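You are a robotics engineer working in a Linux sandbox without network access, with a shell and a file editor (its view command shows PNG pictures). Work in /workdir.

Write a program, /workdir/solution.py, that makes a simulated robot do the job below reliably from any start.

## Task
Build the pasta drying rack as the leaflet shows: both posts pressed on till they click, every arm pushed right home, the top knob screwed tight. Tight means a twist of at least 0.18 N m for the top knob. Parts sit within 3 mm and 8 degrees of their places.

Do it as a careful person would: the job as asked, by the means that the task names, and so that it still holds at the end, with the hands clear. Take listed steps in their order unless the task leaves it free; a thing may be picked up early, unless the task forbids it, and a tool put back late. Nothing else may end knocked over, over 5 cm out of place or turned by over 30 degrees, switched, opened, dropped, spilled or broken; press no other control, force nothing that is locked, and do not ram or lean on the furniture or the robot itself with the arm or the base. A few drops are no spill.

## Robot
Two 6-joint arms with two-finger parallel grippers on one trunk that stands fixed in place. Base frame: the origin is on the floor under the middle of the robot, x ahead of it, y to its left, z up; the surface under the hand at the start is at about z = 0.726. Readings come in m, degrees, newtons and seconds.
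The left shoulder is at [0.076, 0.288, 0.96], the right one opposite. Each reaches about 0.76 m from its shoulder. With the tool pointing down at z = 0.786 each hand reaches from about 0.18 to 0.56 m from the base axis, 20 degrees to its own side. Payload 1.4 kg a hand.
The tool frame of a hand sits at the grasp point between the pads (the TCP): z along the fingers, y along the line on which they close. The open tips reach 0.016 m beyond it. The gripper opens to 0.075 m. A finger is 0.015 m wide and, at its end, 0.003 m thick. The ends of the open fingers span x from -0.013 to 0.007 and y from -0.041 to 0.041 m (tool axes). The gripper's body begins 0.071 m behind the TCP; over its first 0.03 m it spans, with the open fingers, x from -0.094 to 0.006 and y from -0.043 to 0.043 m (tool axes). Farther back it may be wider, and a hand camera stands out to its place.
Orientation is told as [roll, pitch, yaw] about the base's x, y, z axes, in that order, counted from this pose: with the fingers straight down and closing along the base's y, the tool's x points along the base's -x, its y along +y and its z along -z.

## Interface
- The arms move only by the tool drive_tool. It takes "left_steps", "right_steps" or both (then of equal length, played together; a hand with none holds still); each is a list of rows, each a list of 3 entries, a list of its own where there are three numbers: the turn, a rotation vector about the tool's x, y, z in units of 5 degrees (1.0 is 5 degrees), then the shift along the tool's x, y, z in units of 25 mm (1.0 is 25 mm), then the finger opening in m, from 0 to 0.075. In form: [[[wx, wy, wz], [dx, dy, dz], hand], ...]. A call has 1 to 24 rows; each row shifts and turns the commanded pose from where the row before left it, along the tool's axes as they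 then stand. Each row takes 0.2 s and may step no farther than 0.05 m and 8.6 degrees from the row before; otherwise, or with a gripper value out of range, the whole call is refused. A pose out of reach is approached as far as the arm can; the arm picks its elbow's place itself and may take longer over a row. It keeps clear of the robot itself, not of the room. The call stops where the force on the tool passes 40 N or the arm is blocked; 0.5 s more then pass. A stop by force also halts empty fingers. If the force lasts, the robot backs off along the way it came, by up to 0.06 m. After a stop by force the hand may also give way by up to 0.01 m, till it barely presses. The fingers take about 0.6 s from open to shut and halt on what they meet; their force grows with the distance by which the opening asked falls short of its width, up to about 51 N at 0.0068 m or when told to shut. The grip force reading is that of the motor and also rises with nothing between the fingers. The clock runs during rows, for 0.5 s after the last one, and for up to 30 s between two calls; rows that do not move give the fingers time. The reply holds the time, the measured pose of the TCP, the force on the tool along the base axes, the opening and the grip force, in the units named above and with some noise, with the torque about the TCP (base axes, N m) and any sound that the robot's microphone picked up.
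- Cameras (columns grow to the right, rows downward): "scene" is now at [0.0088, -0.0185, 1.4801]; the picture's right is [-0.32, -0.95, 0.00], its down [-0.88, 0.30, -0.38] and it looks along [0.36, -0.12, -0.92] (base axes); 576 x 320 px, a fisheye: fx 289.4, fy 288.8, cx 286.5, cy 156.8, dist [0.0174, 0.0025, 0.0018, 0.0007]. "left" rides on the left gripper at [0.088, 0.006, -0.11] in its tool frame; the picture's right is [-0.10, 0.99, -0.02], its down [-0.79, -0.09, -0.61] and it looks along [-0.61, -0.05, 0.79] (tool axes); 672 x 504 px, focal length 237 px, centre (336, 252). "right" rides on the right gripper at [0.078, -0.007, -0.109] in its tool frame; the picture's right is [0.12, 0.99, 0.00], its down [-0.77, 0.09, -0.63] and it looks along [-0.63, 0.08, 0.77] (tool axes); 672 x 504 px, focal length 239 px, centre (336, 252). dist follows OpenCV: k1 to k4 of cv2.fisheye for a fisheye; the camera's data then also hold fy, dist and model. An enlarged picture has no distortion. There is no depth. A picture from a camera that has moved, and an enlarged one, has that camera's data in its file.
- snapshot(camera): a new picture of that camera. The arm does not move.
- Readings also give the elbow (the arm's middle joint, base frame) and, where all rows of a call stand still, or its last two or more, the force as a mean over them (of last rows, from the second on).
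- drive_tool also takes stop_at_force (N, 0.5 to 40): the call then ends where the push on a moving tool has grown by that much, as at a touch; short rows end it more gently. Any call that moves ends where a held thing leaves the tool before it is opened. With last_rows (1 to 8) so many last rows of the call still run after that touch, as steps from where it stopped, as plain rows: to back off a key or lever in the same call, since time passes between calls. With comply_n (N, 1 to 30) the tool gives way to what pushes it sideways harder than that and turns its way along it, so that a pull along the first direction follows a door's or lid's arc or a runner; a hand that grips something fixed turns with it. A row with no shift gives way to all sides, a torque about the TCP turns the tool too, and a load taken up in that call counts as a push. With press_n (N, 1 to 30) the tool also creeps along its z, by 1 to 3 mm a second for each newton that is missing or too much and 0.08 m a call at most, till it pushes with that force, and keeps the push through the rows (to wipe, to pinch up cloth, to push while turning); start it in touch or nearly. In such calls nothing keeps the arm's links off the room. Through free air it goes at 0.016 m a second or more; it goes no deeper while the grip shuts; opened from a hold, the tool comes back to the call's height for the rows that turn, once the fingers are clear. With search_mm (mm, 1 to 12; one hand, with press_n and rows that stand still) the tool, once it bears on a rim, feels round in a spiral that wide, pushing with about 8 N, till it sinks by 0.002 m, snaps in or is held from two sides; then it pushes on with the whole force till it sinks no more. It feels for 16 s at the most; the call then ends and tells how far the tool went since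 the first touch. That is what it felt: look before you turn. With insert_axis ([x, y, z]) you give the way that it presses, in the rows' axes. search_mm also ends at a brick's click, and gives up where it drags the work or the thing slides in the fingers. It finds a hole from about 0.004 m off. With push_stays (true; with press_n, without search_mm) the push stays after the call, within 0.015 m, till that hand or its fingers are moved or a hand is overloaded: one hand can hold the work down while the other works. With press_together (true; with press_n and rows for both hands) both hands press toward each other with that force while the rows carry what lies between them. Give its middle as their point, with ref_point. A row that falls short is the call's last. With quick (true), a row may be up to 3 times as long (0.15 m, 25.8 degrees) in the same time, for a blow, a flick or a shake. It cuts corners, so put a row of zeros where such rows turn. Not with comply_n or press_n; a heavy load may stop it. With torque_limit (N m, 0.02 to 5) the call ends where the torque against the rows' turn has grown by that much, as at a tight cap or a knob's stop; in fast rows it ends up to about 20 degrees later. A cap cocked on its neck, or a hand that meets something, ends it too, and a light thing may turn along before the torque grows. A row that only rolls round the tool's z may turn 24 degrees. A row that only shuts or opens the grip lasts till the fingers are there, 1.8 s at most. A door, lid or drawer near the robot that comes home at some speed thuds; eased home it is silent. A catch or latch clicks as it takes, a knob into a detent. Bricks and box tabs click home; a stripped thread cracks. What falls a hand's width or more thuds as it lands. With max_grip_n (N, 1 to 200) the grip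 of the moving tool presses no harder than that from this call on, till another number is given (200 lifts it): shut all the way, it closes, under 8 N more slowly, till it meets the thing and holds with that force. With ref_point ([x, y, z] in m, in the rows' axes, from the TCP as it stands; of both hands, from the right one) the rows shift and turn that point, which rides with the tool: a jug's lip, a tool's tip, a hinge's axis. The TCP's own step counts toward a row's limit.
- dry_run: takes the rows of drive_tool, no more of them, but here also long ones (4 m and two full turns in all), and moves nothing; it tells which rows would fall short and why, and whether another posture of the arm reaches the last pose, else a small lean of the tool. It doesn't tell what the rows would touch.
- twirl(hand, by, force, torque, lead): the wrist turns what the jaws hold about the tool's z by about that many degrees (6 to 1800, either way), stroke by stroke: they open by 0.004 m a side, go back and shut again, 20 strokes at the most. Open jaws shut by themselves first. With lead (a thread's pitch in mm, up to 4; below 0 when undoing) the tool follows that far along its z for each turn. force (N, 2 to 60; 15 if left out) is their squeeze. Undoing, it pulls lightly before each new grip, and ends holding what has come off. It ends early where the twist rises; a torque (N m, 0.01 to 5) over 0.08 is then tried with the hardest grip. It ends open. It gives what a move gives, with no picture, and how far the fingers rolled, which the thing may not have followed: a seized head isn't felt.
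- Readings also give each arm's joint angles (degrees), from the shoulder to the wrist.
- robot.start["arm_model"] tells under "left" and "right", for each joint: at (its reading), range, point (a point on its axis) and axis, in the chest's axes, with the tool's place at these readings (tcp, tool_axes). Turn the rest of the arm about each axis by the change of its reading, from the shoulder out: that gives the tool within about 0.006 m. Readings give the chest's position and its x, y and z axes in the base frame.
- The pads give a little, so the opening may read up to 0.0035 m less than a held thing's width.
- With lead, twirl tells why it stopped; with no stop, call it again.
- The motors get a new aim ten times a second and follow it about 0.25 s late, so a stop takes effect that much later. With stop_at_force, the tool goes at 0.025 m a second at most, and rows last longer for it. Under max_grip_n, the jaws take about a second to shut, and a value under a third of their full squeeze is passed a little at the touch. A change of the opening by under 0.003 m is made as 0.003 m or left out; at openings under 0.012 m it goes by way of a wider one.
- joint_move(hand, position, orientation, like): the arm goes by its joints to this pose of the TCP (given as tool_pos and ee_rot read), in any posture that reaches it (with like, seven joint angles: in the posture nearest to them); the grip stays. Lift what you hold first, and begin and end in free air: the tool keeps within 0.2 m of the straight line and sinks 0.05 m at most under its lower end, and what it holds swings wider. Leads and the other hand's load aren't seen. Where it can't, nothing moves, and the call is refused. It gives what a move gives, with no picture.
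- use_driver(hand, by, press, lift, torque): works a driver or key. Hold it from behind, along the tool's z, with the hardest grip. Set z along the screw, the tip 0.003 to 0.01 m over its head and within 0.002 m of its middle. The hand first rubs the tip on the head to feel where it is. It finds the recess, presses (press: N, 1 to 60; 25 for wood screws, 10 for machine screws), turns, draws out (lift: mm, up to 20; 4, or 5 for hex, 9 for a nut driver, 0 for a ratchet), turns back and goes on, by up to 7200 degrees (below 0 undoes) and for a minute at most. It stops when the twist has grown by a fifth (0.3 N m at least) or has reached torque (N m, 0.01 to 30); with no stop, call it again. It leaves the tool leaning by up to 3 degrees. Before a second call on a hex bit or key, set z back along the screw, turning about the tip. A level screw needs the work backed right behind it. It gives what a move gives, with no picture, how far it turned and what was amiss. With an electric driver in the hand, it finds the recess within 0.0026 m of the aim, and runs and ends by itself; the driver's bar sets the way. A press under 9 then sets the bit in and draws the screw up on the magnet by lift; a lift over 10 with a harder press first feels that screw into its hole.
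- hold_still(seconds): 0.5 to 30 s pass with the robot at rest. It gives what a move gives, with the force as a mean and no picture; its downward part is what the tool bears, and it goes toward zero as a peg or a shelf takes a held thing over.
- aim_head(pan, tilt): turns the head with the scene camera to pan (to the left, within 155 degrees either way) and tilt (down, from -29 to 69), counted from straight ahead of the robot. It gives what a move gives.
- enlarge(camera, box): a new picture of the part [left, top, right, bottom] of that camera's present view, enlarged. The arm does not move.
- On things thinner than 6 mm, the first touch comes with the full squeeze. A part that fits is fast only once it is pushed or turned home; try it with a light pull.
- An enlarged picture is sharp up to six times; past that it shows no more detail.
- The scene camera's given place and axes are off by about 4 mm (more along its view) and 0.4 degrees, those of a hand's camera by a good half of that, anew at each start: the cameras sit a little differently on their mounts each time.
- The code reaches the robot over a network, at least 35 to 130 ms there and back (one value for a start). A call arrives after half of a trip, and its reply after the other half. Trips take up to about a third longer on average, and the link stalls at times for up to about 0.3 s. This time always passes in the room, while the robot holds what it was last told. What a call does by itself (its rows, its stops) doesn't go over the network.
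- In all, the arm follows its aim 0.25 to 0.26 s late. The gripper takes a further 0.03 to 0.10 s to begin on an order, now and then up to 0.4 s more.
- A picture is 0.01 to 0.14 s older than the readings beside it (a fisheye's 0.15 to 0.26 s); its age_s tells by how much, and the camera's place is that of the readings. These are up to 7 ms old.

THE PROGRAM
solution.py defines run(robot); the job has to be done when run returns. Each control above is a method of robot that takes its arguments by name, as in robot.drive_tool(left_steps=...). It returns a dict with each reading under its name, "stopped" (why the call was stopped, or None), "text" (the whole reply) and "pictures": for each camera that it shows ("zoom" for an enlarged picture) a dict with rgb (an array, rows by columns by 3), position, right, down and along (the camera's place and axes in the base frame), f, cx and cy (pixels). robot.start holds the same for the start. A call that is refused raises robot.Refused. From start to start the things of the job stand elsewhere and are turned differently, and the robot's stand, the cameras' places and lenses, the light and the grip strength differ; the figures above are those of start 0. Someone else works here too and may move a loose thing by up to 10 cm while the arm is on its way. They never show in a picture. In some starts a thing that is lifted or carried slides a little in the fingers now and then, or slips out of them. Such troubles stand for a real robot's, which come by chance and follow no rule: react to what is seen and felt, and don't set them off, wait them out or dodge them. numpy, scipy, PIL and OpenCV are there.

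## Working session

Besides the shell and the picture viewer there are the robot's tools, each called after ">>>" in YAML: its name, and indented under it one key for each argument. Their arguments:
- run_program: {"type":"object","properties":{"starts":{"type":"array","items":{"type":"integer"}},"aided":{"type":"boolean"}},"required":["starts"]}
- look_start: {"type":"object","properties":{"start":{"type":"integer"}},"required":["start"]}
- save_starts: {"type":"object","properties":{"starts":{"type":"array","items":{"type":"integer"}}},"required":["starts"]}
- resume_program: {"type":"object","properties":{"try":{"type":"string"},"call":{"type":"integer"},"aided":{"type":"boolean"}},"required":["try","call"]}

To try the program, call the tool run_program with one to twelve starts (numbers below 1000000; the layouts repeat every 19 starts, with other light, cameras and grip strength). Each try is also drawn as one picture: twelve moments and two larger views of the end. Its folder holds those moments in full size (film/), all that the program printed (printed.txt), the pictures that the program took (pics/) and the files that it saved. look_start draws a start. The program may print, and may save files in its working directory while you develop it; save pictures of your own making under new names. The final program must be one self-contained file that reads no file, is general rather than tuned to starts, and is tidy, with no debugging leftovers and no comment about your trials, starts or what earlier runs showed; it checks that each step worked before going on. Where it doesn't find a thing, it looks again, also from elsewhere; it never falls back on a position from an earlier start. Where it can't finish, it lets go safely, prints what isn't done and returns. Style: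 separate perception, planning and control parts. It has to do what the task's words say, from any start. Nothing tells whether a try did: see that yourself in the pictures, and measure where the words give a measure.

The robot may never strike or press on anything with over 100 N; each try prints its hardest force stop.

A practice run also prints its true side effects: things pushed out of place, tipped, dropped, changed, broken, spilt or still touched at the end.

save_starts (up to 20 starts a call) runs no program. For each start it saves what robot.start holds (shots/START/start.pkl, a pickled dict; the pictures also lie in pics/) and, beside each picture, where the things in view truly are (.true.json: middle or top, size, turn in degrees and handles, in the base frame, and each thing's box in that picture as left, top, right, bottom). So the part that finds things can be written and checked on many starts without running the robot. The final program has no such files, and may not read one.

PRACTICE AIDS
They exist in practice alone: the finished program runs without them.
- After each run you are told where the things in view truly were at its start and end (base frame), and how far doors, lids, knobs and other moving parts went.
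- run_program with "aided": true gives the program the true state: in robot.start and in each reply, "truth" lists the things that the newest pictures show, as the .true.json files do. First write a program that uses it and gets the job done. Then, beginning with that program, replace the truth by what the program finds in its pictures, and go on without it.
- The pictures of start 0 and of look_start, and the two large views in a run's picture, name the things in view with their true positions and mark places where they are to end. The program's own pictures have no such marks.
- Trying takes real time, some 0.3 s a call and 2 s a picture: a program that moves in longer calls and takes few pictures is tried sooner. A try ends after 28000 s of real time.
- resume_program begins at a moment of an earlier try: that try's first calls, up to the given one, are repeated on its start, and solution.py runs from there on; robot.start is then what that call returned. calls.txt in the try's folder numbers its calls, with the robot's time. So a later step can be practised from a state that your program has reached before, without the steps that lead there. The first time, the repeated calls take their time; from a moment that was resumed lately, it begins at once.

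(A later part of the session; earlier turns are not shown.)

View /workdir/view/a.png

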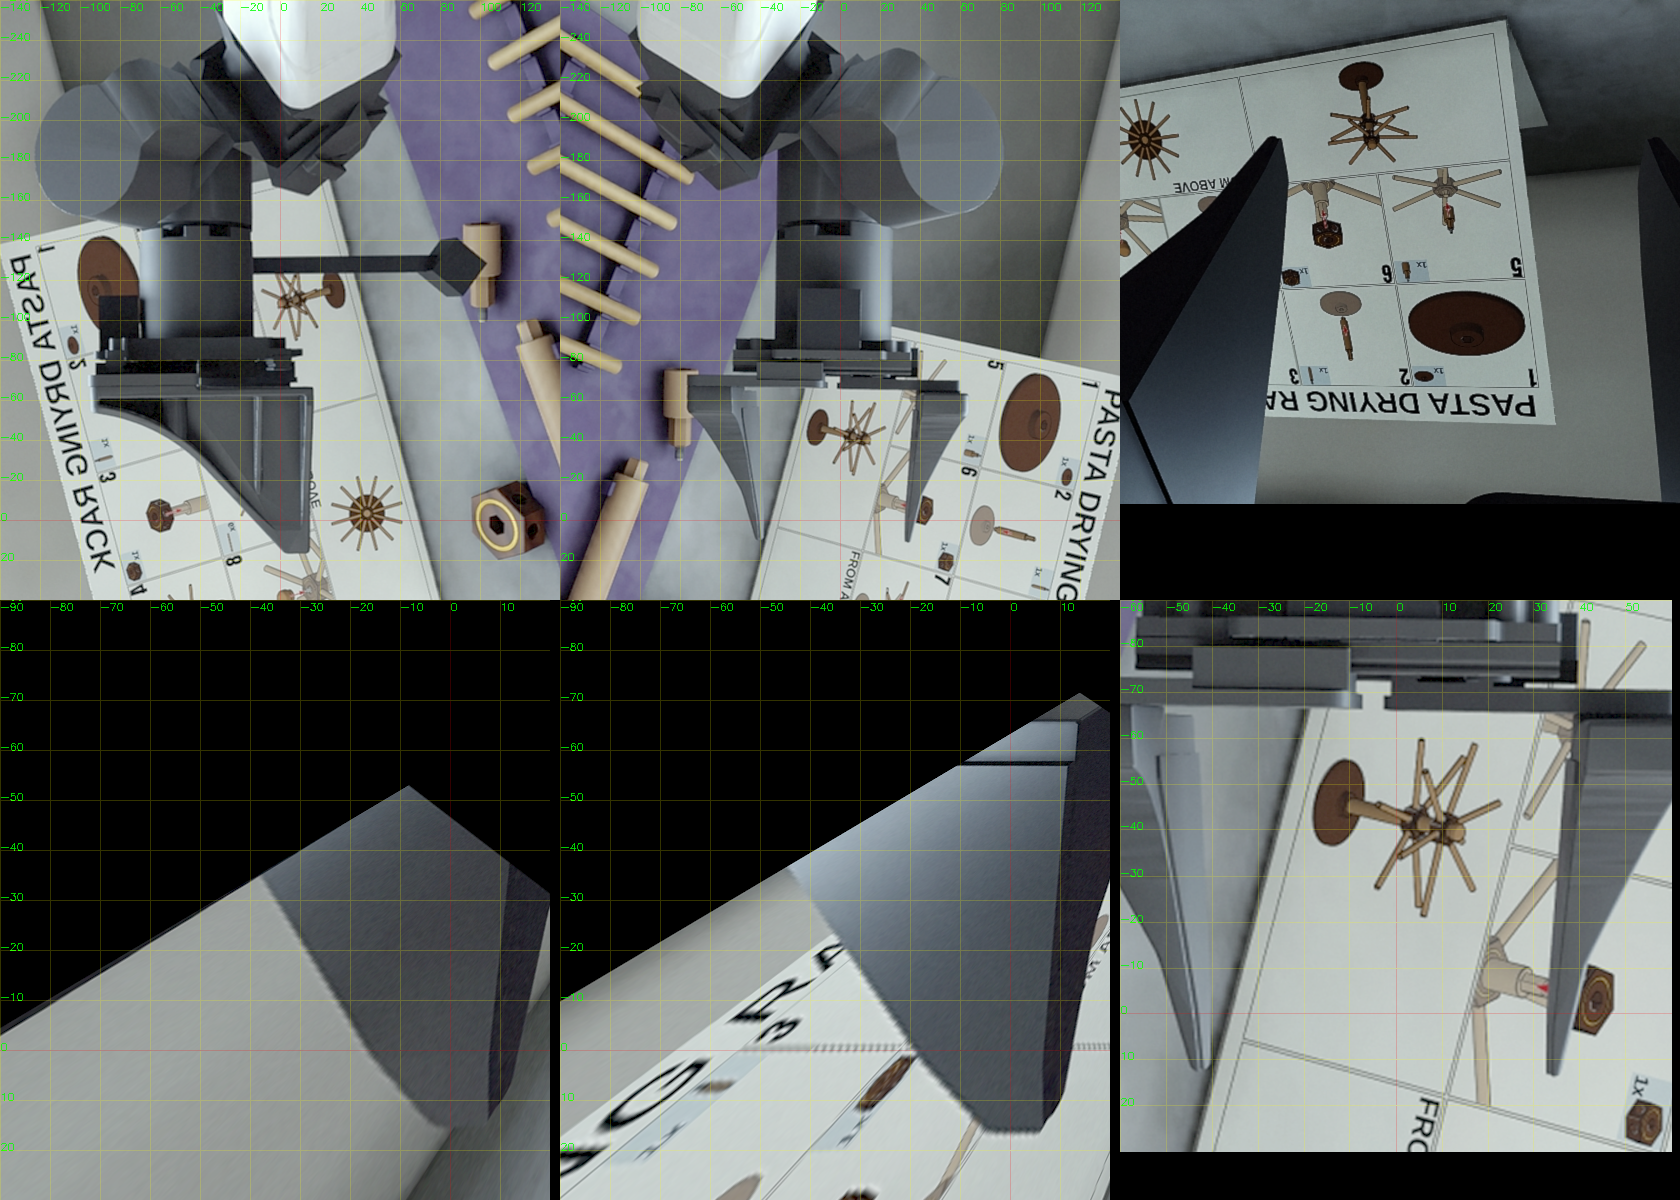

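```bash
cd /workdir && ls -la . src dev runs | head -100 && cat src/a_geometry.py
```

```text
.:
total 52
drwxr-xr-x  9 agent agent  4096 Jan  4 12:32 .
drwxr-xr-x 22 root  root   4096 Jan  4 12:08 ..
drwxr-xr-x  2 agent agent  4096 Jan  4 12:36 dev
drwxr-xr-x  2 agent agent  4096 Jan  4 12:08 pics
drwxr-xr-x 30 agent agent  4096 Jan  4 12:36 runs
drwxr-xr-x 21 agent agent  4096 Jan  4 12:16 shots
-rw-r--r--  1 agent agent 10516 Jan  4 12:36 solution.py
drwxr-xr-x  2 agent agent  4096 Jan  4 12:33 src
drwxr-xr-x  3 agent agent  4096 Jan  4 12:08 start0
drwxr-xr-x  2 agent agent  4096 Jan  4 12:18 view

dev:
total 72
drwxr-xr-x 2 agent agent  4096 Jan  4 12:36 .
drwxr-xr-x 9 agent agent  4096 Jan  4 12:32 ..
-rw-r--r-- 1 agent agent   566 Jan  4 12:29 a1.py
-rw-r--r-- 1 agent agent  2107 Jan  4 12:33 base.py
-rw-r--r-- 1 agent agent  1112 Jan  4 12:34 c1.py
-rw-r--r-- 1 agent agent  1071 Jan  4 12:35 c2.py
-rw-r--r-- 1 agent agent 14130 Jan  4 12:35 cal1.pkl
-rw-r--r-- 1 agent agent  2574 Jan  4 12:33 f1.py
-rw-r--r-- 1 agent agent  1351 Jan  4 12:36 g1.py
-rw-r--r-- 1 agent agent   481 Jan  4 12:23 k1.py
-rw-r--r-- 1 agent agent  1044 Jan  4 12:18 montage.py
-rw-r--r-- 1 agent agent   802 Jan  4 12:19 mz.py
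-rw-r--r-- 1 agent agent  1121 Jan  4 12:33 ortho.py
-rw-r--r-- 1 agent agent  3249 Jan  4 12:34 parts0.py
-rw-r--r-- 1 agent agent  3182 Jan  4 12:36 t.py

runs:
total 120
drwxr-xr-x 30 agent agent 4096 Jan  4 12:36 .
drwxr-xr-x  9 agent agent 4096 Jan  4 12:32 ..
drwxr-xr-x  3 agent agent 4096 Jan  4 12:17 002_start1
drwxr-xr-x  4 agent agent 4096 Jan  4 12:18 003_start1
drwxr-xr-x  4 agent agent 4096 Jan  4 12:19 004_start1
drwxr-xr-x  4 agent agent 4096 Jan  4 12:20 005_start1
drwxr-xr-x  4 agent agent 4096 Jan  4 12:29 006_start1
drwxr-xr-x  4 agent agent 4096 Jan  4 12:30 007_start0
drwxr-xr-x  4 agent agent 4096 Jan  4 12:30 007_start13
drwxr-xr-x  4 agent agent 4096 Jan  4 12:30 007_start15
drwxr-xr-x  4 agent agent 4096 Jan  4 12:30 007_start19
drwxr-xr-x  4 agent agent 4096 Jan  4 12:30 007_start2
drwxr-xr-x  4 agent agent 4096 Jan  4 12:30 007_start20
drwxr-xr-x  4 agent agent 4096 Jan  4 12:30 007_start21
drwxr-xr-x  4 agent agent 4096 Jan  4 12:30 007_start5
drwxr-xr-x  4 agent agent 4096 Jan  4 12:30 007_start9
drwxr-xr-x  4 agent agent 4096 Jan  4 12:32 008_start10
drwxr-xr-x  4 agent agent 4096 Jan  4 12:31 008_start11
drwxr-xr-x  4 agent agent 4096 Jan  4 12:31 008_start12
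drwxr-xr-x  4 agent agent 4096 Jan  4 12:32 008_start14
drwxr-xr-x  4 agent agent 4096 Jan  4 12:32 008_start16
drwxr-xr-x  4 agent agent 4096 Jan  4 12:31 008_start17
drwxr-xr-x  4 agent agent 4096 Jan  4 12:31 008_start18
drwxr-xr-x  4 agent agent 4096 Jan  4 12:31 008_start3
drwxr-xr-x  4 agent agent 4096 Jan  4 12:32 008_start4
drwxr-xr-x  4 agent agent 4096 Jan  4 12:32 008_start6
drwxr-xr-x  4 agent agent 4096 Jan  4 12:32 008_start7
drwxr-xr-x  4 agent agent 4096 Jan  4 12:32 008_start8
drwxr-xr-x  4 agent agent 4096 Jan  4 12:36 009_start1
drwxr-xr-x  4 agent agent 4096 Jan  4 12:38 010_start1

src:
total 36
drwxr-xr-x 2 agent agent  4096 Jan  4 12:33 .
drwxr-xr-x 9 agent agent  4096 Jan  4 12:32 ..
-rw-r--r-- 1 agent agent  5227 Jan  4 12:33 a_geometry.py
-rw-r--r-- 1 agent agent  5330 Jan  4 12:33 b_shapes.py
-rw-r--r-- 1 agent agent 12053 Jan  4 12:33 d_vision.py
import itertools

import cv2
import numpy as np
from scipy.optimize import least_squares
from scipy.spatial import ConvexHull
from scipy.spatial.transform import Rotation

# ======================================================================================
# Geometry: poses are 4 x 4 matrices, lengths are metres, angles are radians
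# ======================================================================================

MM = 0.001
DEG = np.pi / 180
X, Y, Z = np.eye(3)
HANDS = ("left", "right")


def unit(v):
    v = np.asarray(v, float)
    return v / (np.linalg.norm(v, axis=-1, keepdims=True) + 1e-12)


def norm(v):
    return np.linalg.norm(v, axis=-1)


def wrap(angle, period=2 * np.pi):
    return (angle + period / 2) % period - period / 2


def heading(v):
    return np.arctan2(v[..., 1], v[..., 0])


def rot_exp(v):
    return cv2.Rodrigues(np.asarray(v, float))[0]


def rot_log(rotation):
    return Rotation.from_matrix(rotation[..., :3, :3]).as_rotvec()


def pose(rotation=np.eye(3), position=(0, 0, 0)):
    T = np.eye(4)
    T[:3, :3], T[:3, 3] = rotation[:3, :3], position
    return T


def shift(*v):
    return pose(position=np.ravel(v))


def turn(axis, angle):
    """Rotation about coordinate axis 0, 1 or 2; an array of angles gives an array of poses."""
    angle = np.asarray(angle, float)
    T = np.tile(np.eye(4), angle.shape + (1, 1))
    i, j = (axis + 1) % 3, (axis + 2) % 3
    T[..., i, i] = T[..., j, j] = np.cos(angle)
    T[..., j, i] = np.sin(angle)
    T[..., i, j] = -T[..., j, i]
    return T


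def inv(T):
    return np.linalg.inv(T)


def place(T, points):
    return np.asarray(points, float) @ T[:3, :3].T + T[:3, 3]


def nudge(step):
    """The pose of a small step: three shifts, then a rotation vector."""
    return pose(rot_exp(step[3:6]), step[:3])


def gap(T):
    """The inverse of nudge."""
    return np.r_[T[:3, 3], rot_log(T)]


def frame(z_axis, x_hint, position=(0, 0, 0)):
    z = unit(z_axis)
    y = unit(np.cross(z, x_hint))
    return pose(np.c_[np.cross(y, z), y, z], position)


def blend(A, B, t):
    rotation = A[:3, :3] @ rot_exp(t * rot_log(inv(A) @ B))
    return pose(rotation, (1 - t) * A[:3, 3] + t * B[:3, 3])


def angle_between(a, b):
    return np.arccos(np.clip(unit(a) @ unit(b), -1, 1))


class Kinematics:
    """Closed-form kinematics of one arm. All methods also take stacks of poses or joints."""

    LIMITS = np.array([[-148, 173], [-88, 118], [2, 175], [-88, 88], [2, 178], [-118, 118]]) * DEG
    SHOULDER, UPPER, FORE, WRIST = 0.02, 0.264, (0.245, 0.06), 0.074
    TOOL = turn(1, np.pi / 2) @ shift(0.044, 0, 0.1663)

    def __init__(self, hand, chest):
        self.sign = 1 if hand == "right" else -1
        self.base = np.add(chest, (0.06, -0.3 * self.sign, 0))

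    def links(self, q):
        """The frames of the six joints and of the tool."""
        q, s = np.moveaxis(np.asarray(q, float), -1, 0), self.sign
        steps = [shift(self.base) @ turn(2, s * q[0]),
                 shift(self.SHOULDER, 0, 0) @ turn(1, q[1]),
                 shift(0, 0, self.UPPER) @ turn(1, q[2] - np.pi / 2),
                 shift(self.FORE[0], 0, self.FORE[1]) @ turn(1, q[3]),
                 shift(self.WRIST, 0, 0) @ turn(2, -s * (q[4] - np.pi / 2)),
                 turn(0, s * q[5]), self.TOOL]
        return list(itertools.accumulate(steps, np.matmul))

    def forward(self, q):
        return self.links(q)[-1]

    def inverse(self, T):
        """Joint angles for a tool pose, nan where it is beyond the arm's length."""
        W = T @ inv(self.TOOL)
        w = W[..., :3, 3] - self.base
        swing = heading(w)
        M = turn(2, -swing) @ W
        pitch = np.arctan2(-M[..., 2, 0], M[..., 0, 0])
        yaw = np.arcsin(np.clip(M[..., 1, 0], -1, 1))
        roll = np.arctan2(-M[..., 1, 2], M[..., 1, 1])
        out = norm(w[..., :2]) - self.SHOULDER - self.WRIST * np.cos(pitch)
        up = w[..., 2] + self.WRIST * np.sin(pitch)
        a, b, c = self.UPPER, np.hypot(*self.FORE), np.hypot(out, up)
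        with np.errstate(invalid="ignore"):
            lift = np.arctan2(out, up) - np.arccos((a * a + c * c - b * b) / (2 * a * c))
            bend = np.arccos((c * c - a * a - b * b) / (2 * a * b)) + np.arctan2(self.FORE[1], self.FORE[0])
        s = self.sign
        return np.stack([s * swing, lift, bend, pitch - lift - bend + np.pi / 2, np.pi / 2 - s * yaw, s * roll], -1)

    def jacobian(self, q):
        frames, s = self.links(q), self.sign
        axes = np.array([k * F[:3, i] for F, i, k in zip(frames, (2, 1, 1, 1, 2, 0), (s, 1, 1, 1, -s, s))])
        levers = frames[-1][:3, 3] - np.array([F[:3, 3] for F in frames[:6]])
        return np.r_[np.cross(axes, levers).T, axes.T]

    def margin(self, q):
        """How far the joints are from their ends and from a stretched elbow; below 0 is out of reach."""
        room = np.minimum(q - self.LIMITS[:, 0], self.LIMITS[:, 1] - q) - np.array([0, 0, 22, 0, 8, 0]) * DEG
        return np.nan_to_num(room.min(-1), nan=-1.0)


def read_pose(reply, hand):
    rotation = Rotation.from_euler("xyz", reply[hand + "_ee_rot"], degrees=True).as_matrix()
    return pose(rotation @ np.diag([-1.0, 1.0, -1.0]), reply[hand + "_tool_pos"])
```

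```bash
cd /workdir && cat src/b_shapes.py src/d_vision.py dev/base.py dev/parts0.py
```

```text
# ======================================================================================
# Models: the shapes of the kit's parts and of the hands
# ======================================================================================


class Shape:
    """A rigid body as convex pieces (which hide things) and the edges that a camera can see on it.

    An edge sample is a row of: point, tangent, the normals of its two faces, weight as a crease.
    """

    def __init__(self, pale=False):
        self.pale = pale
        self.pieces, self.cones = [], []
        self.edges = np.zeros((0, 13))
        self.corners = np.zeros((0, 3))

    def add_piece(self, corners):
        planes = ConvexHull(corners).equations
        self.pieces.append(planes[np.unique(planes.round(5) + 0.0, axis=0, return_index=True)[1]])
        self.corners = np.r_[self.corners, corners]

    def add_edges(self, points, tangents, first, second, weight):
        columns = np.broadcast_arrays(points, unit(tangents), unit(first), unit(second))
        self.edges = np.r_[self.edges, np.c_[np.hstack(columns), np.full(len(points), weight)]]

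    def add_line(self, a, b, first, second, weight, spacing=1.5 * MM):
        count = max(2, int(norm(b - a) / spacing))
        self.add_edges(a + np.outer((np.arange(count) + 0.5) / count, b - a), b - a, first, second, weight)

    @staticmethod
    def ring(radius, phase=None):
        """Points and outward normals of a circle, or of a hexagon with a flat that faces the angle phase."""
        count = 6 * int(np.clip(radius / (1.5 * MM), 3, 16))
        angle = (np.arange(count) + 0.5) * 2 * np.pi / count - np.pi / 6
        flat = angle if phase is None else angle - wrap(angle, np.pi / 3)
        outward = lambda a: turn(2, a + (phase or 0))[:, :3, 0]
        return outward(angle) * (radius / np.cos(angle - flat))[:, None], outward(flat)

    def add_mark(self, T, radius, phase=None, weight=1.0):
        """The rim of a hole or an inlay in the face whose normal is the z axis of T."""
        points, outward = self.ring(radius, phase)
        self.add_edges(place(T, points), np.cross(Z, outward) @ T[:3, :3].T, T[:3, 2], T[:3, 2], weight)

    def add_turned(self, profile, phase=None, ends=(True, True)):
        """A round or six-sided solid about z. The profile lists (z, radius, weight as a crease)."""
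        slopes = [(0, -1)] + [(b[0] - a[0], a[1] - b[1]) for a, b in zip(profile, profile[1:])] + [(0, 1)]
        for i, (z, radius, weight) in enumerate(profile):
            if (i > 0 or ends[0]) and (i < len(profile) - 1 or ends[1]):
                points, outward = self.ring(radius, phase)
                below, above = (outward * s[0] + Z * s[1] for s in slopes[i:i + 2])
                self.add_edges(points + z * Z, np.cross(Z, outward), below, above, weight)
        sides = 16 if phase is None else 6
        spokes = turn(2, (np.arange(sides) + 0.5) * 2 * np.pi / sides + (phase or 0))[:, :3, 0]
        if phase is not None:
            spokes = spokes / np.cos(np.pi / 6)
        for (z0, r0, _), (z1, r1, _) in zip(profile, profile[1:]):
            low, high = spokes * r0 + z0 * Z, spokes * r1 + z1 * Z
            if z1 - z0 > 1.3 * MM:
                self.add_piece(np.r_[low, high])
                if phase is None:
                    self.cones.append((z0, r0, z1, r1))
                else:
                    for k in range(6):
                        self.add_line(low[k], high[k], spokes[k] + spokes[k - 1], spokes[k] + spokes[(k + 1) % 6], 1.0)

    def outline(self, eye):
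        """Edge samples that face the eye: points, tangents, outward normals (0 on a crease) and weights."""
        points, tangents, first, second = (self.edges[:, i:i + 3] for i in (0, 3, 6, 9))
        sight = unit(eye - points)
        a, b = (first * sight).sum(1), (second * sight).sum(1)
        contour = (a > 0) != (b > 0)
        weight = np.where(contour, 1.0, self.edges[:, 12] * (np.minimum(a, b) > 0.12))
        rows = [np.c_[points, tangents, (first + second) * contour[:, None], weight][weight > 0]]
        for z0, r0, z1, r1 in self.cones:
            cosine = (r0 + (r1 - r0) * (eye[2] - z0) / (z1 - z0)) / (norm(eye[:2]) + 1e-9)
            if abs(cosine) < 1:
                count = int(np.clip((z1 - z0) / (1.5 * MM), 1, 50))
                t = (np.arange(count)[:, None] + 0.5) / count
                for out in turn(2, heading(eye) + np.arccos(cosine) * np.array([-1, 1]))[:, :3, 0]:
                    along = out * (r1 - r0) + Z * (z1 - z0)
                    rows.append(np.c_[out * r0 + Z * z0 + t * along, np.tile(np.r_[unit(along), out, 1], (count, 1))])
        rows = np.vstack(rows)
        return rows[:, 0:3], rows[:, 3:6], rows[:, 6:9], rows[:, 9]

    def hides(self, eye, points, margin):
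        """Which points lie behind or within this body when it is grown by the margin."""
        hidden = np.zeros(len(points), bool)
        for planes in self.pieces:
            at_eye = planes[:, :3] @ eye + planes[:, 3] - margin
            if at_eye.max() < 0:
                continue
            slope = (points - eye) @ planes[:, :3].T + 1e-12
            t = -at_eye / slope
            enter = np.where(slope < 0, t, 0).max(1)
            hidden |= enter < np.where(slope > 0, t, 1).min(1).clip(max=1)
        return hidden


# ======================================================================================
# Perception: fitting the edges of modelled bodies to pictures
# ======================================================================================


class Node:
    """A frame in a tree of poses. sigma tells how unsure its pose is, along and about its own axes."""

    def __init__(self, local, parent=None, shape=None, sigma=None):
        self.local, self.parent, self.shape, self.sigma = local, parent, shape, sigma

    @property
    def world(self):
        return self.local if self.parent is None else self.parent.world @ self.local

    def chain(self):
        return [self] + (self.parent.chain() if self.parent else [])


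def spread(mm, degrees):
    return np.r_[np.broadcast_to(mm, 3) * MM, np.broadcast_to(degrees, 3) * DEG]


class Picture:
    """An undistorted picture with its camera."""

    def __init__(self, data, camera):
        self.rgb, self.camera = data["rgb"], camera
        self.f, self.centre = data["f"], np.array([data["cx"], data["cy"]]) - 0.5
        self.size = np.array(self.rgb.shape[1::-1])
        self._levels = {}

    def project(self, points):
        local = place(inv(self.camera.world), points)
        return self.f * local[..., :2] / np.maximum(local[..., 2:], 1e-4) + self.centre

    def rays(self, pixels):
        plane = (np.asarray(pixels, float) - self.centre) / self.f
        return unit(np.concatenate([plane, np.ones_like(plane[..., :1])], -1) @ self.camera.world[:3, :3].T)

    def at_height(self, pixels, z):
        eye, rays = self.camera.world[:3, 3], self.rays(pixels)
        return eye + rays * (z - eye[2]) / rays[..., 2:]

    def shows(self, pixels, border=3):
        return ((pixels > border) & (pixels < self.size - border)).all(-1)

    def level(self, blur):
        """Blurred brightness and two colour differences, logarithmic so that shade doesn't matter."""
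        if blur not in self._levels:
            r, g, b = cv2.split(np.log(cv2.GaussianBlur(self.rgb.astype(np.float32), (0, 0), 0.6) + 25))
            self._levels[blur] = cv2.GaussianBlur(cv2.merge([(r + g + b) / 3, r - b, g - (r + b) / 2]), (0, 0), blur)
        return self._levels[blur]

    def sample(self, blur, pixels):
        maps = np.asarray(pixels, np.float32).reshape(len(pixels), -1, 2)
        values = cv2.remap(self.level(blur), maps, None, cv2.INTER_LINEAR, borderMode=cv2.BORDER_REPLICATE)
        return values.reshape(np.shape(pixels)[:-1] + (3,))


class Trace:
    """The edge samples of one body that one picture should show."""

    def __init__(self, picture, body, blockers, most=260):
        self.picture, self.body = picture, body
        eye, T = picture.camera.world[:3, 3], body.world
        points, tangents, outward, weight = body.shape.outline(place(inv(T), eye))
        world = place(T, points)
        keep = np.flatnonzero(picture.shows(picture.project(world)))
        for other in blockers:
            if len(keep):
                back = inv(other.world)
                margin = getattr(other.shape, "blur", -0.3 * MM) if other is not body else -0.3 * MM
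                keep = keep[~other.shape.hides(place(back, eye), place(back, world[keep]), margin)]
        if len(keep) > most:
            keep = keep[np.linspace(0, len(keep) - 1, most).astype(int)]
        self.points, self.weight = points[keep], weight[keep]
        self.pixels = self.project()
        along = unit(picture.project(place(T, self.points + 1e-4 * tangents[keep])) - self.pixels)
        outside = picture.project(place(T, self.points + 1e-4 * outward[keep])) - self.pixels
        self.normal = along[:, ::-1] * (1, -1)
        self.normal[(self.normal * outside).sum(1) < 0] *= -1
        self.contour = norm(outward[keep]) > 0
        self.per_mm = picture.f * MM / np.median(norm(world[keep] - eye)) if len(keep) else 1.0

    def __len__(self):
        return len(self.points)

    def project(self):
        return self.picture.project(place(self.body.world, self.points))

    def strength(self, before, after, inside):
        """How much a step of colour looks like this body's edge, from 0 to 1."""
        step = np.square(after - before).sum(-1)
        value = 0.6 * step / (step + 0.035 ** 2) + 0.4 * step / (step + 0.2 ** 2)
        if self.body.shape.pale:
            value = value * np.clip((inside[..., 1] - 0.02) / 0.15, 0.15, 1)
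        return value

    def shift_scores(self, shifts, stride):
        """The summed edge strength under the samples for each shift of them all in the picture."""
        blur = 1.0 if stride < 2 else 2.0 if stride < 4 else 3.5
        some = slice(None, None, 1 + len(self) // 130)
        at, normal = self.pixels[some, None] + shifts, self.normal[some, None] * 1.5 * blur
        before, after = self.picture.sample(blur, at - normal), self.picture.sample(blur, at + normal)
        return self.weight[some] @ self.strength(before, after, before) * some.step

    def search(self, reach, offset=(0, 0)):
        """Finds the strongest few edges along each sample's normal, within reach pixels."""
        blur = 0.8 if reach < 9 else 1.4
        steps = np.arange(-int(reach) - 4, int(reach) + 5)
        self.anchor = self.pixels + offset
        line = self.anchor[:, None] + self.normal[:, None] * steps[:, None]
        side = self.normal[:, None, ::-1] * (1, -1) * min(2.0, 0.5 * self.per_mm)
        colour = sum(self.picture.sample(blur, line + k * side) for k in (-1, 0, 1)) / 3
        slope = norm(colour[:, 4:-2] - colour[:, 2:-4])
        left, middle, right = slope[:, :-2], slope[:, 1:-1], slope[:, 2:]
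        wide = norm(colour[:, 8:] - colour[:, :-8]) / 4
        value = self.strength(colour[:, 2:-6], colour[:, 6:-2], colour[:, 1:-7])
        value *= (middle >= left) & (middle > right) & self.picture.shows(line[:, 4:-4])
        value *= np.clip(2 * (middle / (wide + 1e-6) - 1), 0.1, 1)
        exact = steps[4:-4] + 0.5 * (left - right) / np.minimum(left - 2 * middle + right, -1e-9)
        best = np.argsort(-value, 1)[:, :4]
        self.values = np.take_along_axis(value, best, 1)
        self.offsets = np.where(self.values > 0, np.take_along_axis(exact, best, 1), 0)

    def match(self, tolerance, at=None):
        """For each sample: how far off the likeliest edge lies, in pixels, and how far it is to be trusted."""
        now = ((self.project() - self.anchor) * self.normal).sum(1, keepdims=True)
        trust = self.values / (1 + ((self.offsets - (now if at is None else at)) / tolerance) ** 2) ** 2
        pick = trust.argmax(1)[:, None]
        return np.take_along_axis(self.offsets - now, pick, 1)[:, 0], np.take_along_axis(trust, pick, 1)[:, 0]

    def jacobian(self, free):
        """How the samples move along their normals when the free nodes are nudged."""
        camera, points = self.picture.camera.world, place(self.body.world, self.points)
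        local = place(inv(camera), points)
        slope = np.c_[self.normal, -(self.normal * local[:, :2]).sum(1) / local[:, 2]]
        slope = (slope * self.picture.f / local[:, 2:]) @ camera[:3, :3].T
        J = np.zeros((len(self), 6 * len(free)))
        for i, node in enumerate(free):
            sign = (node in self.body.chain()) - (node in self.picture.camera.chain())
            if sign:
                T = node.world
                J[:, 6 * i:6 * i + 6] = sign * np.c_[slope @ T[:3, :3], np.cross(points - T[:3, 3], slope) @ T[:3, :3]]
        return J


class Fit:
    """Moves every node that has a sigma until the bodies' edges lie on the edges in the pictures."""

    def __init__(self, pictures, bodies, blockers=(), free=None):
        self.pictures, self.bodies = pictures, bodies
        self.blockers = list(dict.fromkeys([*bodies, *blockers]))
        nodes = [n for end in [*bodies, *(p.camera for p in pictures)] for n in end.chain()]
        free = free or {n: n.sigma for n in nodes if n.sigma is not None}
        self.free = [n for n in free if n in nodes]
        self.priors = [n.local for n in self.free]
        self.stiffness = np.concatenate([free[n] for n in self.free]) ** -2.0
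        self.information = np.diag(self.stiffness)
        self.traces = []

    def _trace(self):
        traces = (Trace(p, b, self.blockers) for p in self.pictures for b in self.bodies)
        self.traces = [t for t in traces if len(t) > 3]

    def _mover(self, trace):
        """The nearest free node that moves this body in its picture."""
        body, camera = trace.body.chain(), trace.picture.camera.chain()
        return next((n for n in body + camera if n in self.free and (n in body) != (n in camera)), None)

    def _capture(self):
        """Slides each group of bodies over each picture, as far as the priors allow, to where it fits best."""
        groups = {}
        for trace in self.traces:
            groups.setdefault((trace.picture, self._mover(trace)), []).append(trace)
        for traces in groups.values():
            unsure = np.concatenate([np.square(t.jacobian(self.free)) @ (1 / self.stiffness) for t in traces])
            sigma = np.sqrt(np.percentile(unsure, 80)) + 0.5
            stride = float(np.clip(0.9 * traces[0].per_mm, max(1.5, sigma / 8), max(6, sigma / 8)))
            axis = np.arange(-np.ceil(2.5 * sigma / stride), np.ceil(2.5 * sigma / stride) + 1) * stride
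            shifts = np.stack(np.meshgrid(axis, axis), -1).reshape(-1, 2)
            shifts = shifts[norm(shifts) <= axis[-1]]
            score = sum(t.shift_scores(shifts, stride) for t in traces) / sum(t.weight.sum() for t in traces)
            best = shifts[np.argmax(score - 0.012 * np.square(norm(shifts) / sigma))]
            for trace in traces:
                trace.search(np.clip(4 * trace.per_mm, 5, 24), best)

    def strain(self):
        return np.concatenate([gap(inv(prior) @ n.local) for prior, n in zip(self.priors, self.free)])

    def _step(self, tolerance_mm, at=None):
        self.information = np.diag(self.stiffness)
        pull = -self.stiffness * self.strain()
        for trace in self.traces:
            tolerance = np.hypot(tolerance_mm * trace.per_mm, 1.2)
            miss, trust = trace.match(tolerance, at)
            J = trace.jacobian(self.free)
            weighted = J.T * (trust * trace.weight / tolerance ** 2)
            self.information += weighted @ J
            pull += weighted @ miss
        for node, step in zip(self.free, np.linalg.solve(self.information, pull).reshape(-1, 6)):
            node.local = node.local @ nudge(step)

    def run(self, capture=True, tolerances=(1.5, 0.7, 0.3)):
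        if capture:
            self._trace()
            self._capture()
            for at in (0, None, None):
                self._step(2.5, at)
        for tolerance in tolerances:
            self._trace()
            for trace in self.traces:
                trace.search(np.clip(2.5 * tolerance * trace.per_mm, 3, 20))
            for _ in range(4):
                self._step(tolerance)
        return self

    def support(self, bodies=None, picture=None):
        """The share of the expected edges that was found, and how many samples were expected."""
        found = total = 0.0
        for trace in self.traces:
            if (bodies is None or trace.body in bodies) and picture in (None, trace.picture):
                trust = trace.match(np.hypot(0.5 * trace.per_mm, 2.0))[1]
                found += np.minimum(trust / 0.5, 1) @ trace.weight
                total += trace.weight.sum()
        return found / max(total, 1), total

    def doubt(self, a, b, point):
        """The largest standard deviation of a point of body a as seen from body b."""
        J = np.zeros((3, 6 * len(self.free)))
        for i, node in enumerate(self.free):
            T, sign = node.world, (node in a.chain()) - (b is not None and node in b.chain())
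            J[:, 6 * i:6 * i + 6] = sign * np.c_[T[:3, :3], np.cross(T[:3, :3].T, point - T[:3, 3]).T]
        return np.sqrt(np.linalg.eigvalsh(J @ np.linalg.solve(self.information, J.T))[-1])


import time, pickle, os
np.set_printoptions(precision=3,suppress=True,linewidth=170)
def TP(p,e=(0,0,0)): return read_pose({'a_ee_rot':e,'a_tool_pos':p},'a')
def rpy_of(T): return Rotation.from_matrix(T[:3,:3]@np.diag([-1.,1,-1])).as_euler('xyz',degrees=True)
def proj(c,P):
    P=np.atleast_2d(P)-c['position'];x,y,z=P@c['right'],P@c['down'],P@c['along']
    if c.get('model')=='fisheye':
        r=np.hypot(x,y);th=np.arctan2(r,z);k=c['dist'];td=th*(1+k[0]*th**2+k[1]*th**4+k[2]*th**6+k[3]*th**8)
        return np.c_[c['cx']+c['f']*td*x/r,c['cy']+c['fy']*td*y/r]
    return np.c_[c['cx']+c['f']*x/z,c['cy']+c['f']*y/z]
def campose(c): return pose(Rotation.from_matrix(np.c_[c['right'],c['down'],c['along']]).as_matrix(),c['position'])
def draw(fit,pic,gamma=0.65,up=1):
    im=(255*(pic.rgb[:,:,::-1]/255.)**gamma).astype(np.uint8).copy()
    if up!=1: im=cv2.resize(im,None,fx=up,fy=up,interpolation=cv2.INTER_CUBIC)
    for t in fit.traces:
        if t.picture is pic:
            tr=t.match(np.hypot(0.5*t.per_mm,2.0))[1] if hasattr(t,'values') else np.ones(len(t))
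            for p,w in zip(t.project(),tr):
                cv2.circle(im,tuple(int(round(x*8)) for x in np.clip((p+0.5)*up-0.5,-5000,5000)),7,(0,255,0) if w>0.25 else (0,0,255),-1,cv2.LINE_AA,3)
    return im
def sheet(ims,cols,name='/workdir/view/a.png',sc=1):
    ims=[cv2.resize(a,None,fx=sc,fy=sc,interpolation=cv2.INTER_AREA) for a in ims]
    H=max(a.shape[0] for a in ims);W=max(a.shape[1] for a in ims)
    o=np.zeros((H*((len(ims)+cols-1)//cols),W*cols,3),np.uint8)
    for k,a in enumerate(ims): o[k//cols*H:k//cols*H+a.shape[0],k%cols*W:k%cols*W+a.shape[1]]=a
    cv2.imwrite(name,o)
def truth(s):
    import json
    th={}
    for c in ['scene','left','right']:
        for t in json.load(open(f'/workdir/shots/{s%19}/pics/000_{c}.true.json'))['things']: th[(t['name'],tuple(t['centre']))]=t
    return list(th.values())
def loadpic(path):
    import json
    c={k:(np.array(v) if isinstance(v,list) else v) for k,v in json.load(open(path+'.json')).items()}
    c['rgb']=cv2.imread(path+'.png')[:,:,::-1].copy();return c
for f in ('src/a_geometry.py','src/b_shapes.py','src/d_vision.py','dev/base.py'): exec(open(f).read())
D=dict(R=13,ch=0.8,hx=7,hc=1.0,l0=15,l1=143,s0=37,s1=60.5,s2=72,sr=3,sock=7.4,
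  hubh=24,hub=26.25,hch=0.8,ri=17,ro=20,bore=7.4,hz=14,hr=5.8,
  k0=11,kz1=6,kz2=12,k1=15,kz3=21,kz4=27,k4=11,kz5=30,k5=7,
  fz=12,fz2=17,fr=69,b0=22,b1=20,fh=32,fs=7.4,ar=5.5,ac=0.8)
def parts(s,D):
    g=type('o',(),D);P={}
    def pr(*rows): return [(z*s*MM,r*s*MM,w) for z,r,w in rows]
    m=s*MM
    a=P['long']=Shape(True)
    a.add_turned(pr((0,g.hx-g.hc,.5),(g.hc,g.hx,.5),(g.l0,g.hx,0)),0,(True,False))
    a.add_turned(pr((g.l0,g.R-g.ch,.5),(g.l0+g.ch,g.R,.5),(g.l1-g.ch,g.R,.5),(g.l1,g.R-g.ch,.5)))
    a.add_turned(pr((g.l1,g.hx,0),(180-g.hc,g.hx,.5),(180,g.hx-g.hc,.5)),0,(False,True))
    a=P['short']=Shape(True)
    a.add_turned(pr((0,g.R-g.ch,.5),(g.ch,g.R,.5),(g.s0-g.ch,g.R,.5),(g.s0,g.R-g.ch,.5)))
    a.add_turned(pr((g.s0,g.hx,0),(g.s1-g.hc,g.hx,.5),(g.s1,g.hx-g.hc,.5)),np.pi/6,(False,True))
    a.add_turned(pr((g.s1,g.sr,0),(g.s2,g.sr,0)),None,(False,True))
    a.add_mark(turn(0,np.pi),g.sock*m,0)
    a=P['hub']=Shape()
    a.add_turned(pr((0,g.hub-g.hch,.5),(g.hch,g.hub,.5),(g.hubh-g.hch,g.hub,.5),(g.hubh,g.hub-g.hch,.5)),0)
    for r,ph in((g.ri,None),(g.ro,None),(g.bore,0)): a.add_mark(shift(0,0,g.hubh*m),r*m,ph)
    for k in range(6): a.add_mark(turn(2,k*np.pi/3)@shift(g.hub*m,0,g.hz*m)@turn(1,np.pi/2),g.hr*m)
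    a=P['knob']=Shape(True)
    a.add_turned(pr((0,g.k0,.5),(g.kz1,g.k0,0),(g.kz2,g.k1,0),(g.kz3,g.k1,0),(g.kz4,g.k4,0),(g.kz5,g.k5,0)))
    a=P['foot']=Shape()
    a.add_turned(pr((0,75,0),(g.fz,75,.3),(g.fz2,g.fr,1)))
    a.add_turned(pr((g.fz2,g.b0,0),(g.fh-1,g.b1,.5),(g.fh,g.b1-1,.5)),None,(False,True))
    a.add_mark(shift(0,0,g.fh*m),g.fs*m,0)
    a=P['arm']=Shape(True)
    a.add_turned(pr((0,g.ar-g.ac,.3),(g.ac,g.ar,.3),(140.6-g.ac,g.ar,.3),(140.6,g.ar-g.ac,.3)))
    return P
def score(f):
    return sum(t.match(np.hypot(0.15*t.per_mm,1.2))[1]@t.weight for t in f.traces)/max(1,sum(t.weight.sum() for t in f.traces))
def fitone(c,shape,Ts,sig):
    p=Picture(c,Node(campose(c)));best=None
    for T in Ts:
        b=Node(T,None,shape,sig);f=Fit([p],[b]).run();f=Fit([p],[b]).run(False)
        if best is None or score(f)>score(best): best=f
    return best
D.update({'R': 13, 'ch': 1.0, 'hx': 7.5, 'hc': 1.1, 'l0': 14.7, 'l1': 142.3, 's0': 37, 's1': 60.3, 's2': 72, 'sr': 3, 'sock': 7.5, 'hubh': 24.3, 'hub': 26.25, 'hch': 0.8, 'ri': 17.5, 'ro': 20.75, 'bore': 7.5, 'hz': 14.35, 'hr': 6.0, 'k0': 12.1, 'kz1': 6.75, 'kz2': 11, 'k1': 15, 'kz3': 21, 'kz4': 27, 'k4': 10.25, 'kz5': 29, 'k5': 6, 'fz': 12, 'fz2': 17, 'fr': 69.25, 'b0': 22.5, 'b1': 20.5, 'fh': 32, 'fs': 7.5})
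def truth_bodies(st,P,s,c):
    B=[]
    for t in truth(st):
        z=np.mean(t['foot_top_z']+[t['centre'][2]]);p=t['centre'][:2]+[z]
        if t['name']=='drying arm': B.append(Node(shift(p)@turn(2,(t['yaw']%180+0.4)*DEG)@turn(1,np.pi/2)@shift(0,0,-.0703*s),None,P['arm']))
        if t['name']=='rack foot': B.append(Node(shift(p)@turn(2,t['yaw']*DEG)@shift(0,0,-.016*s),None,P['foot']))
        if t['name']=='long post': B.append(Node(shift(p)@turn(2,t['yaw']*DEG)@turn(0,np.pi/2)@shift(0,0,-.09*s),None,P['long']))
    return B
```

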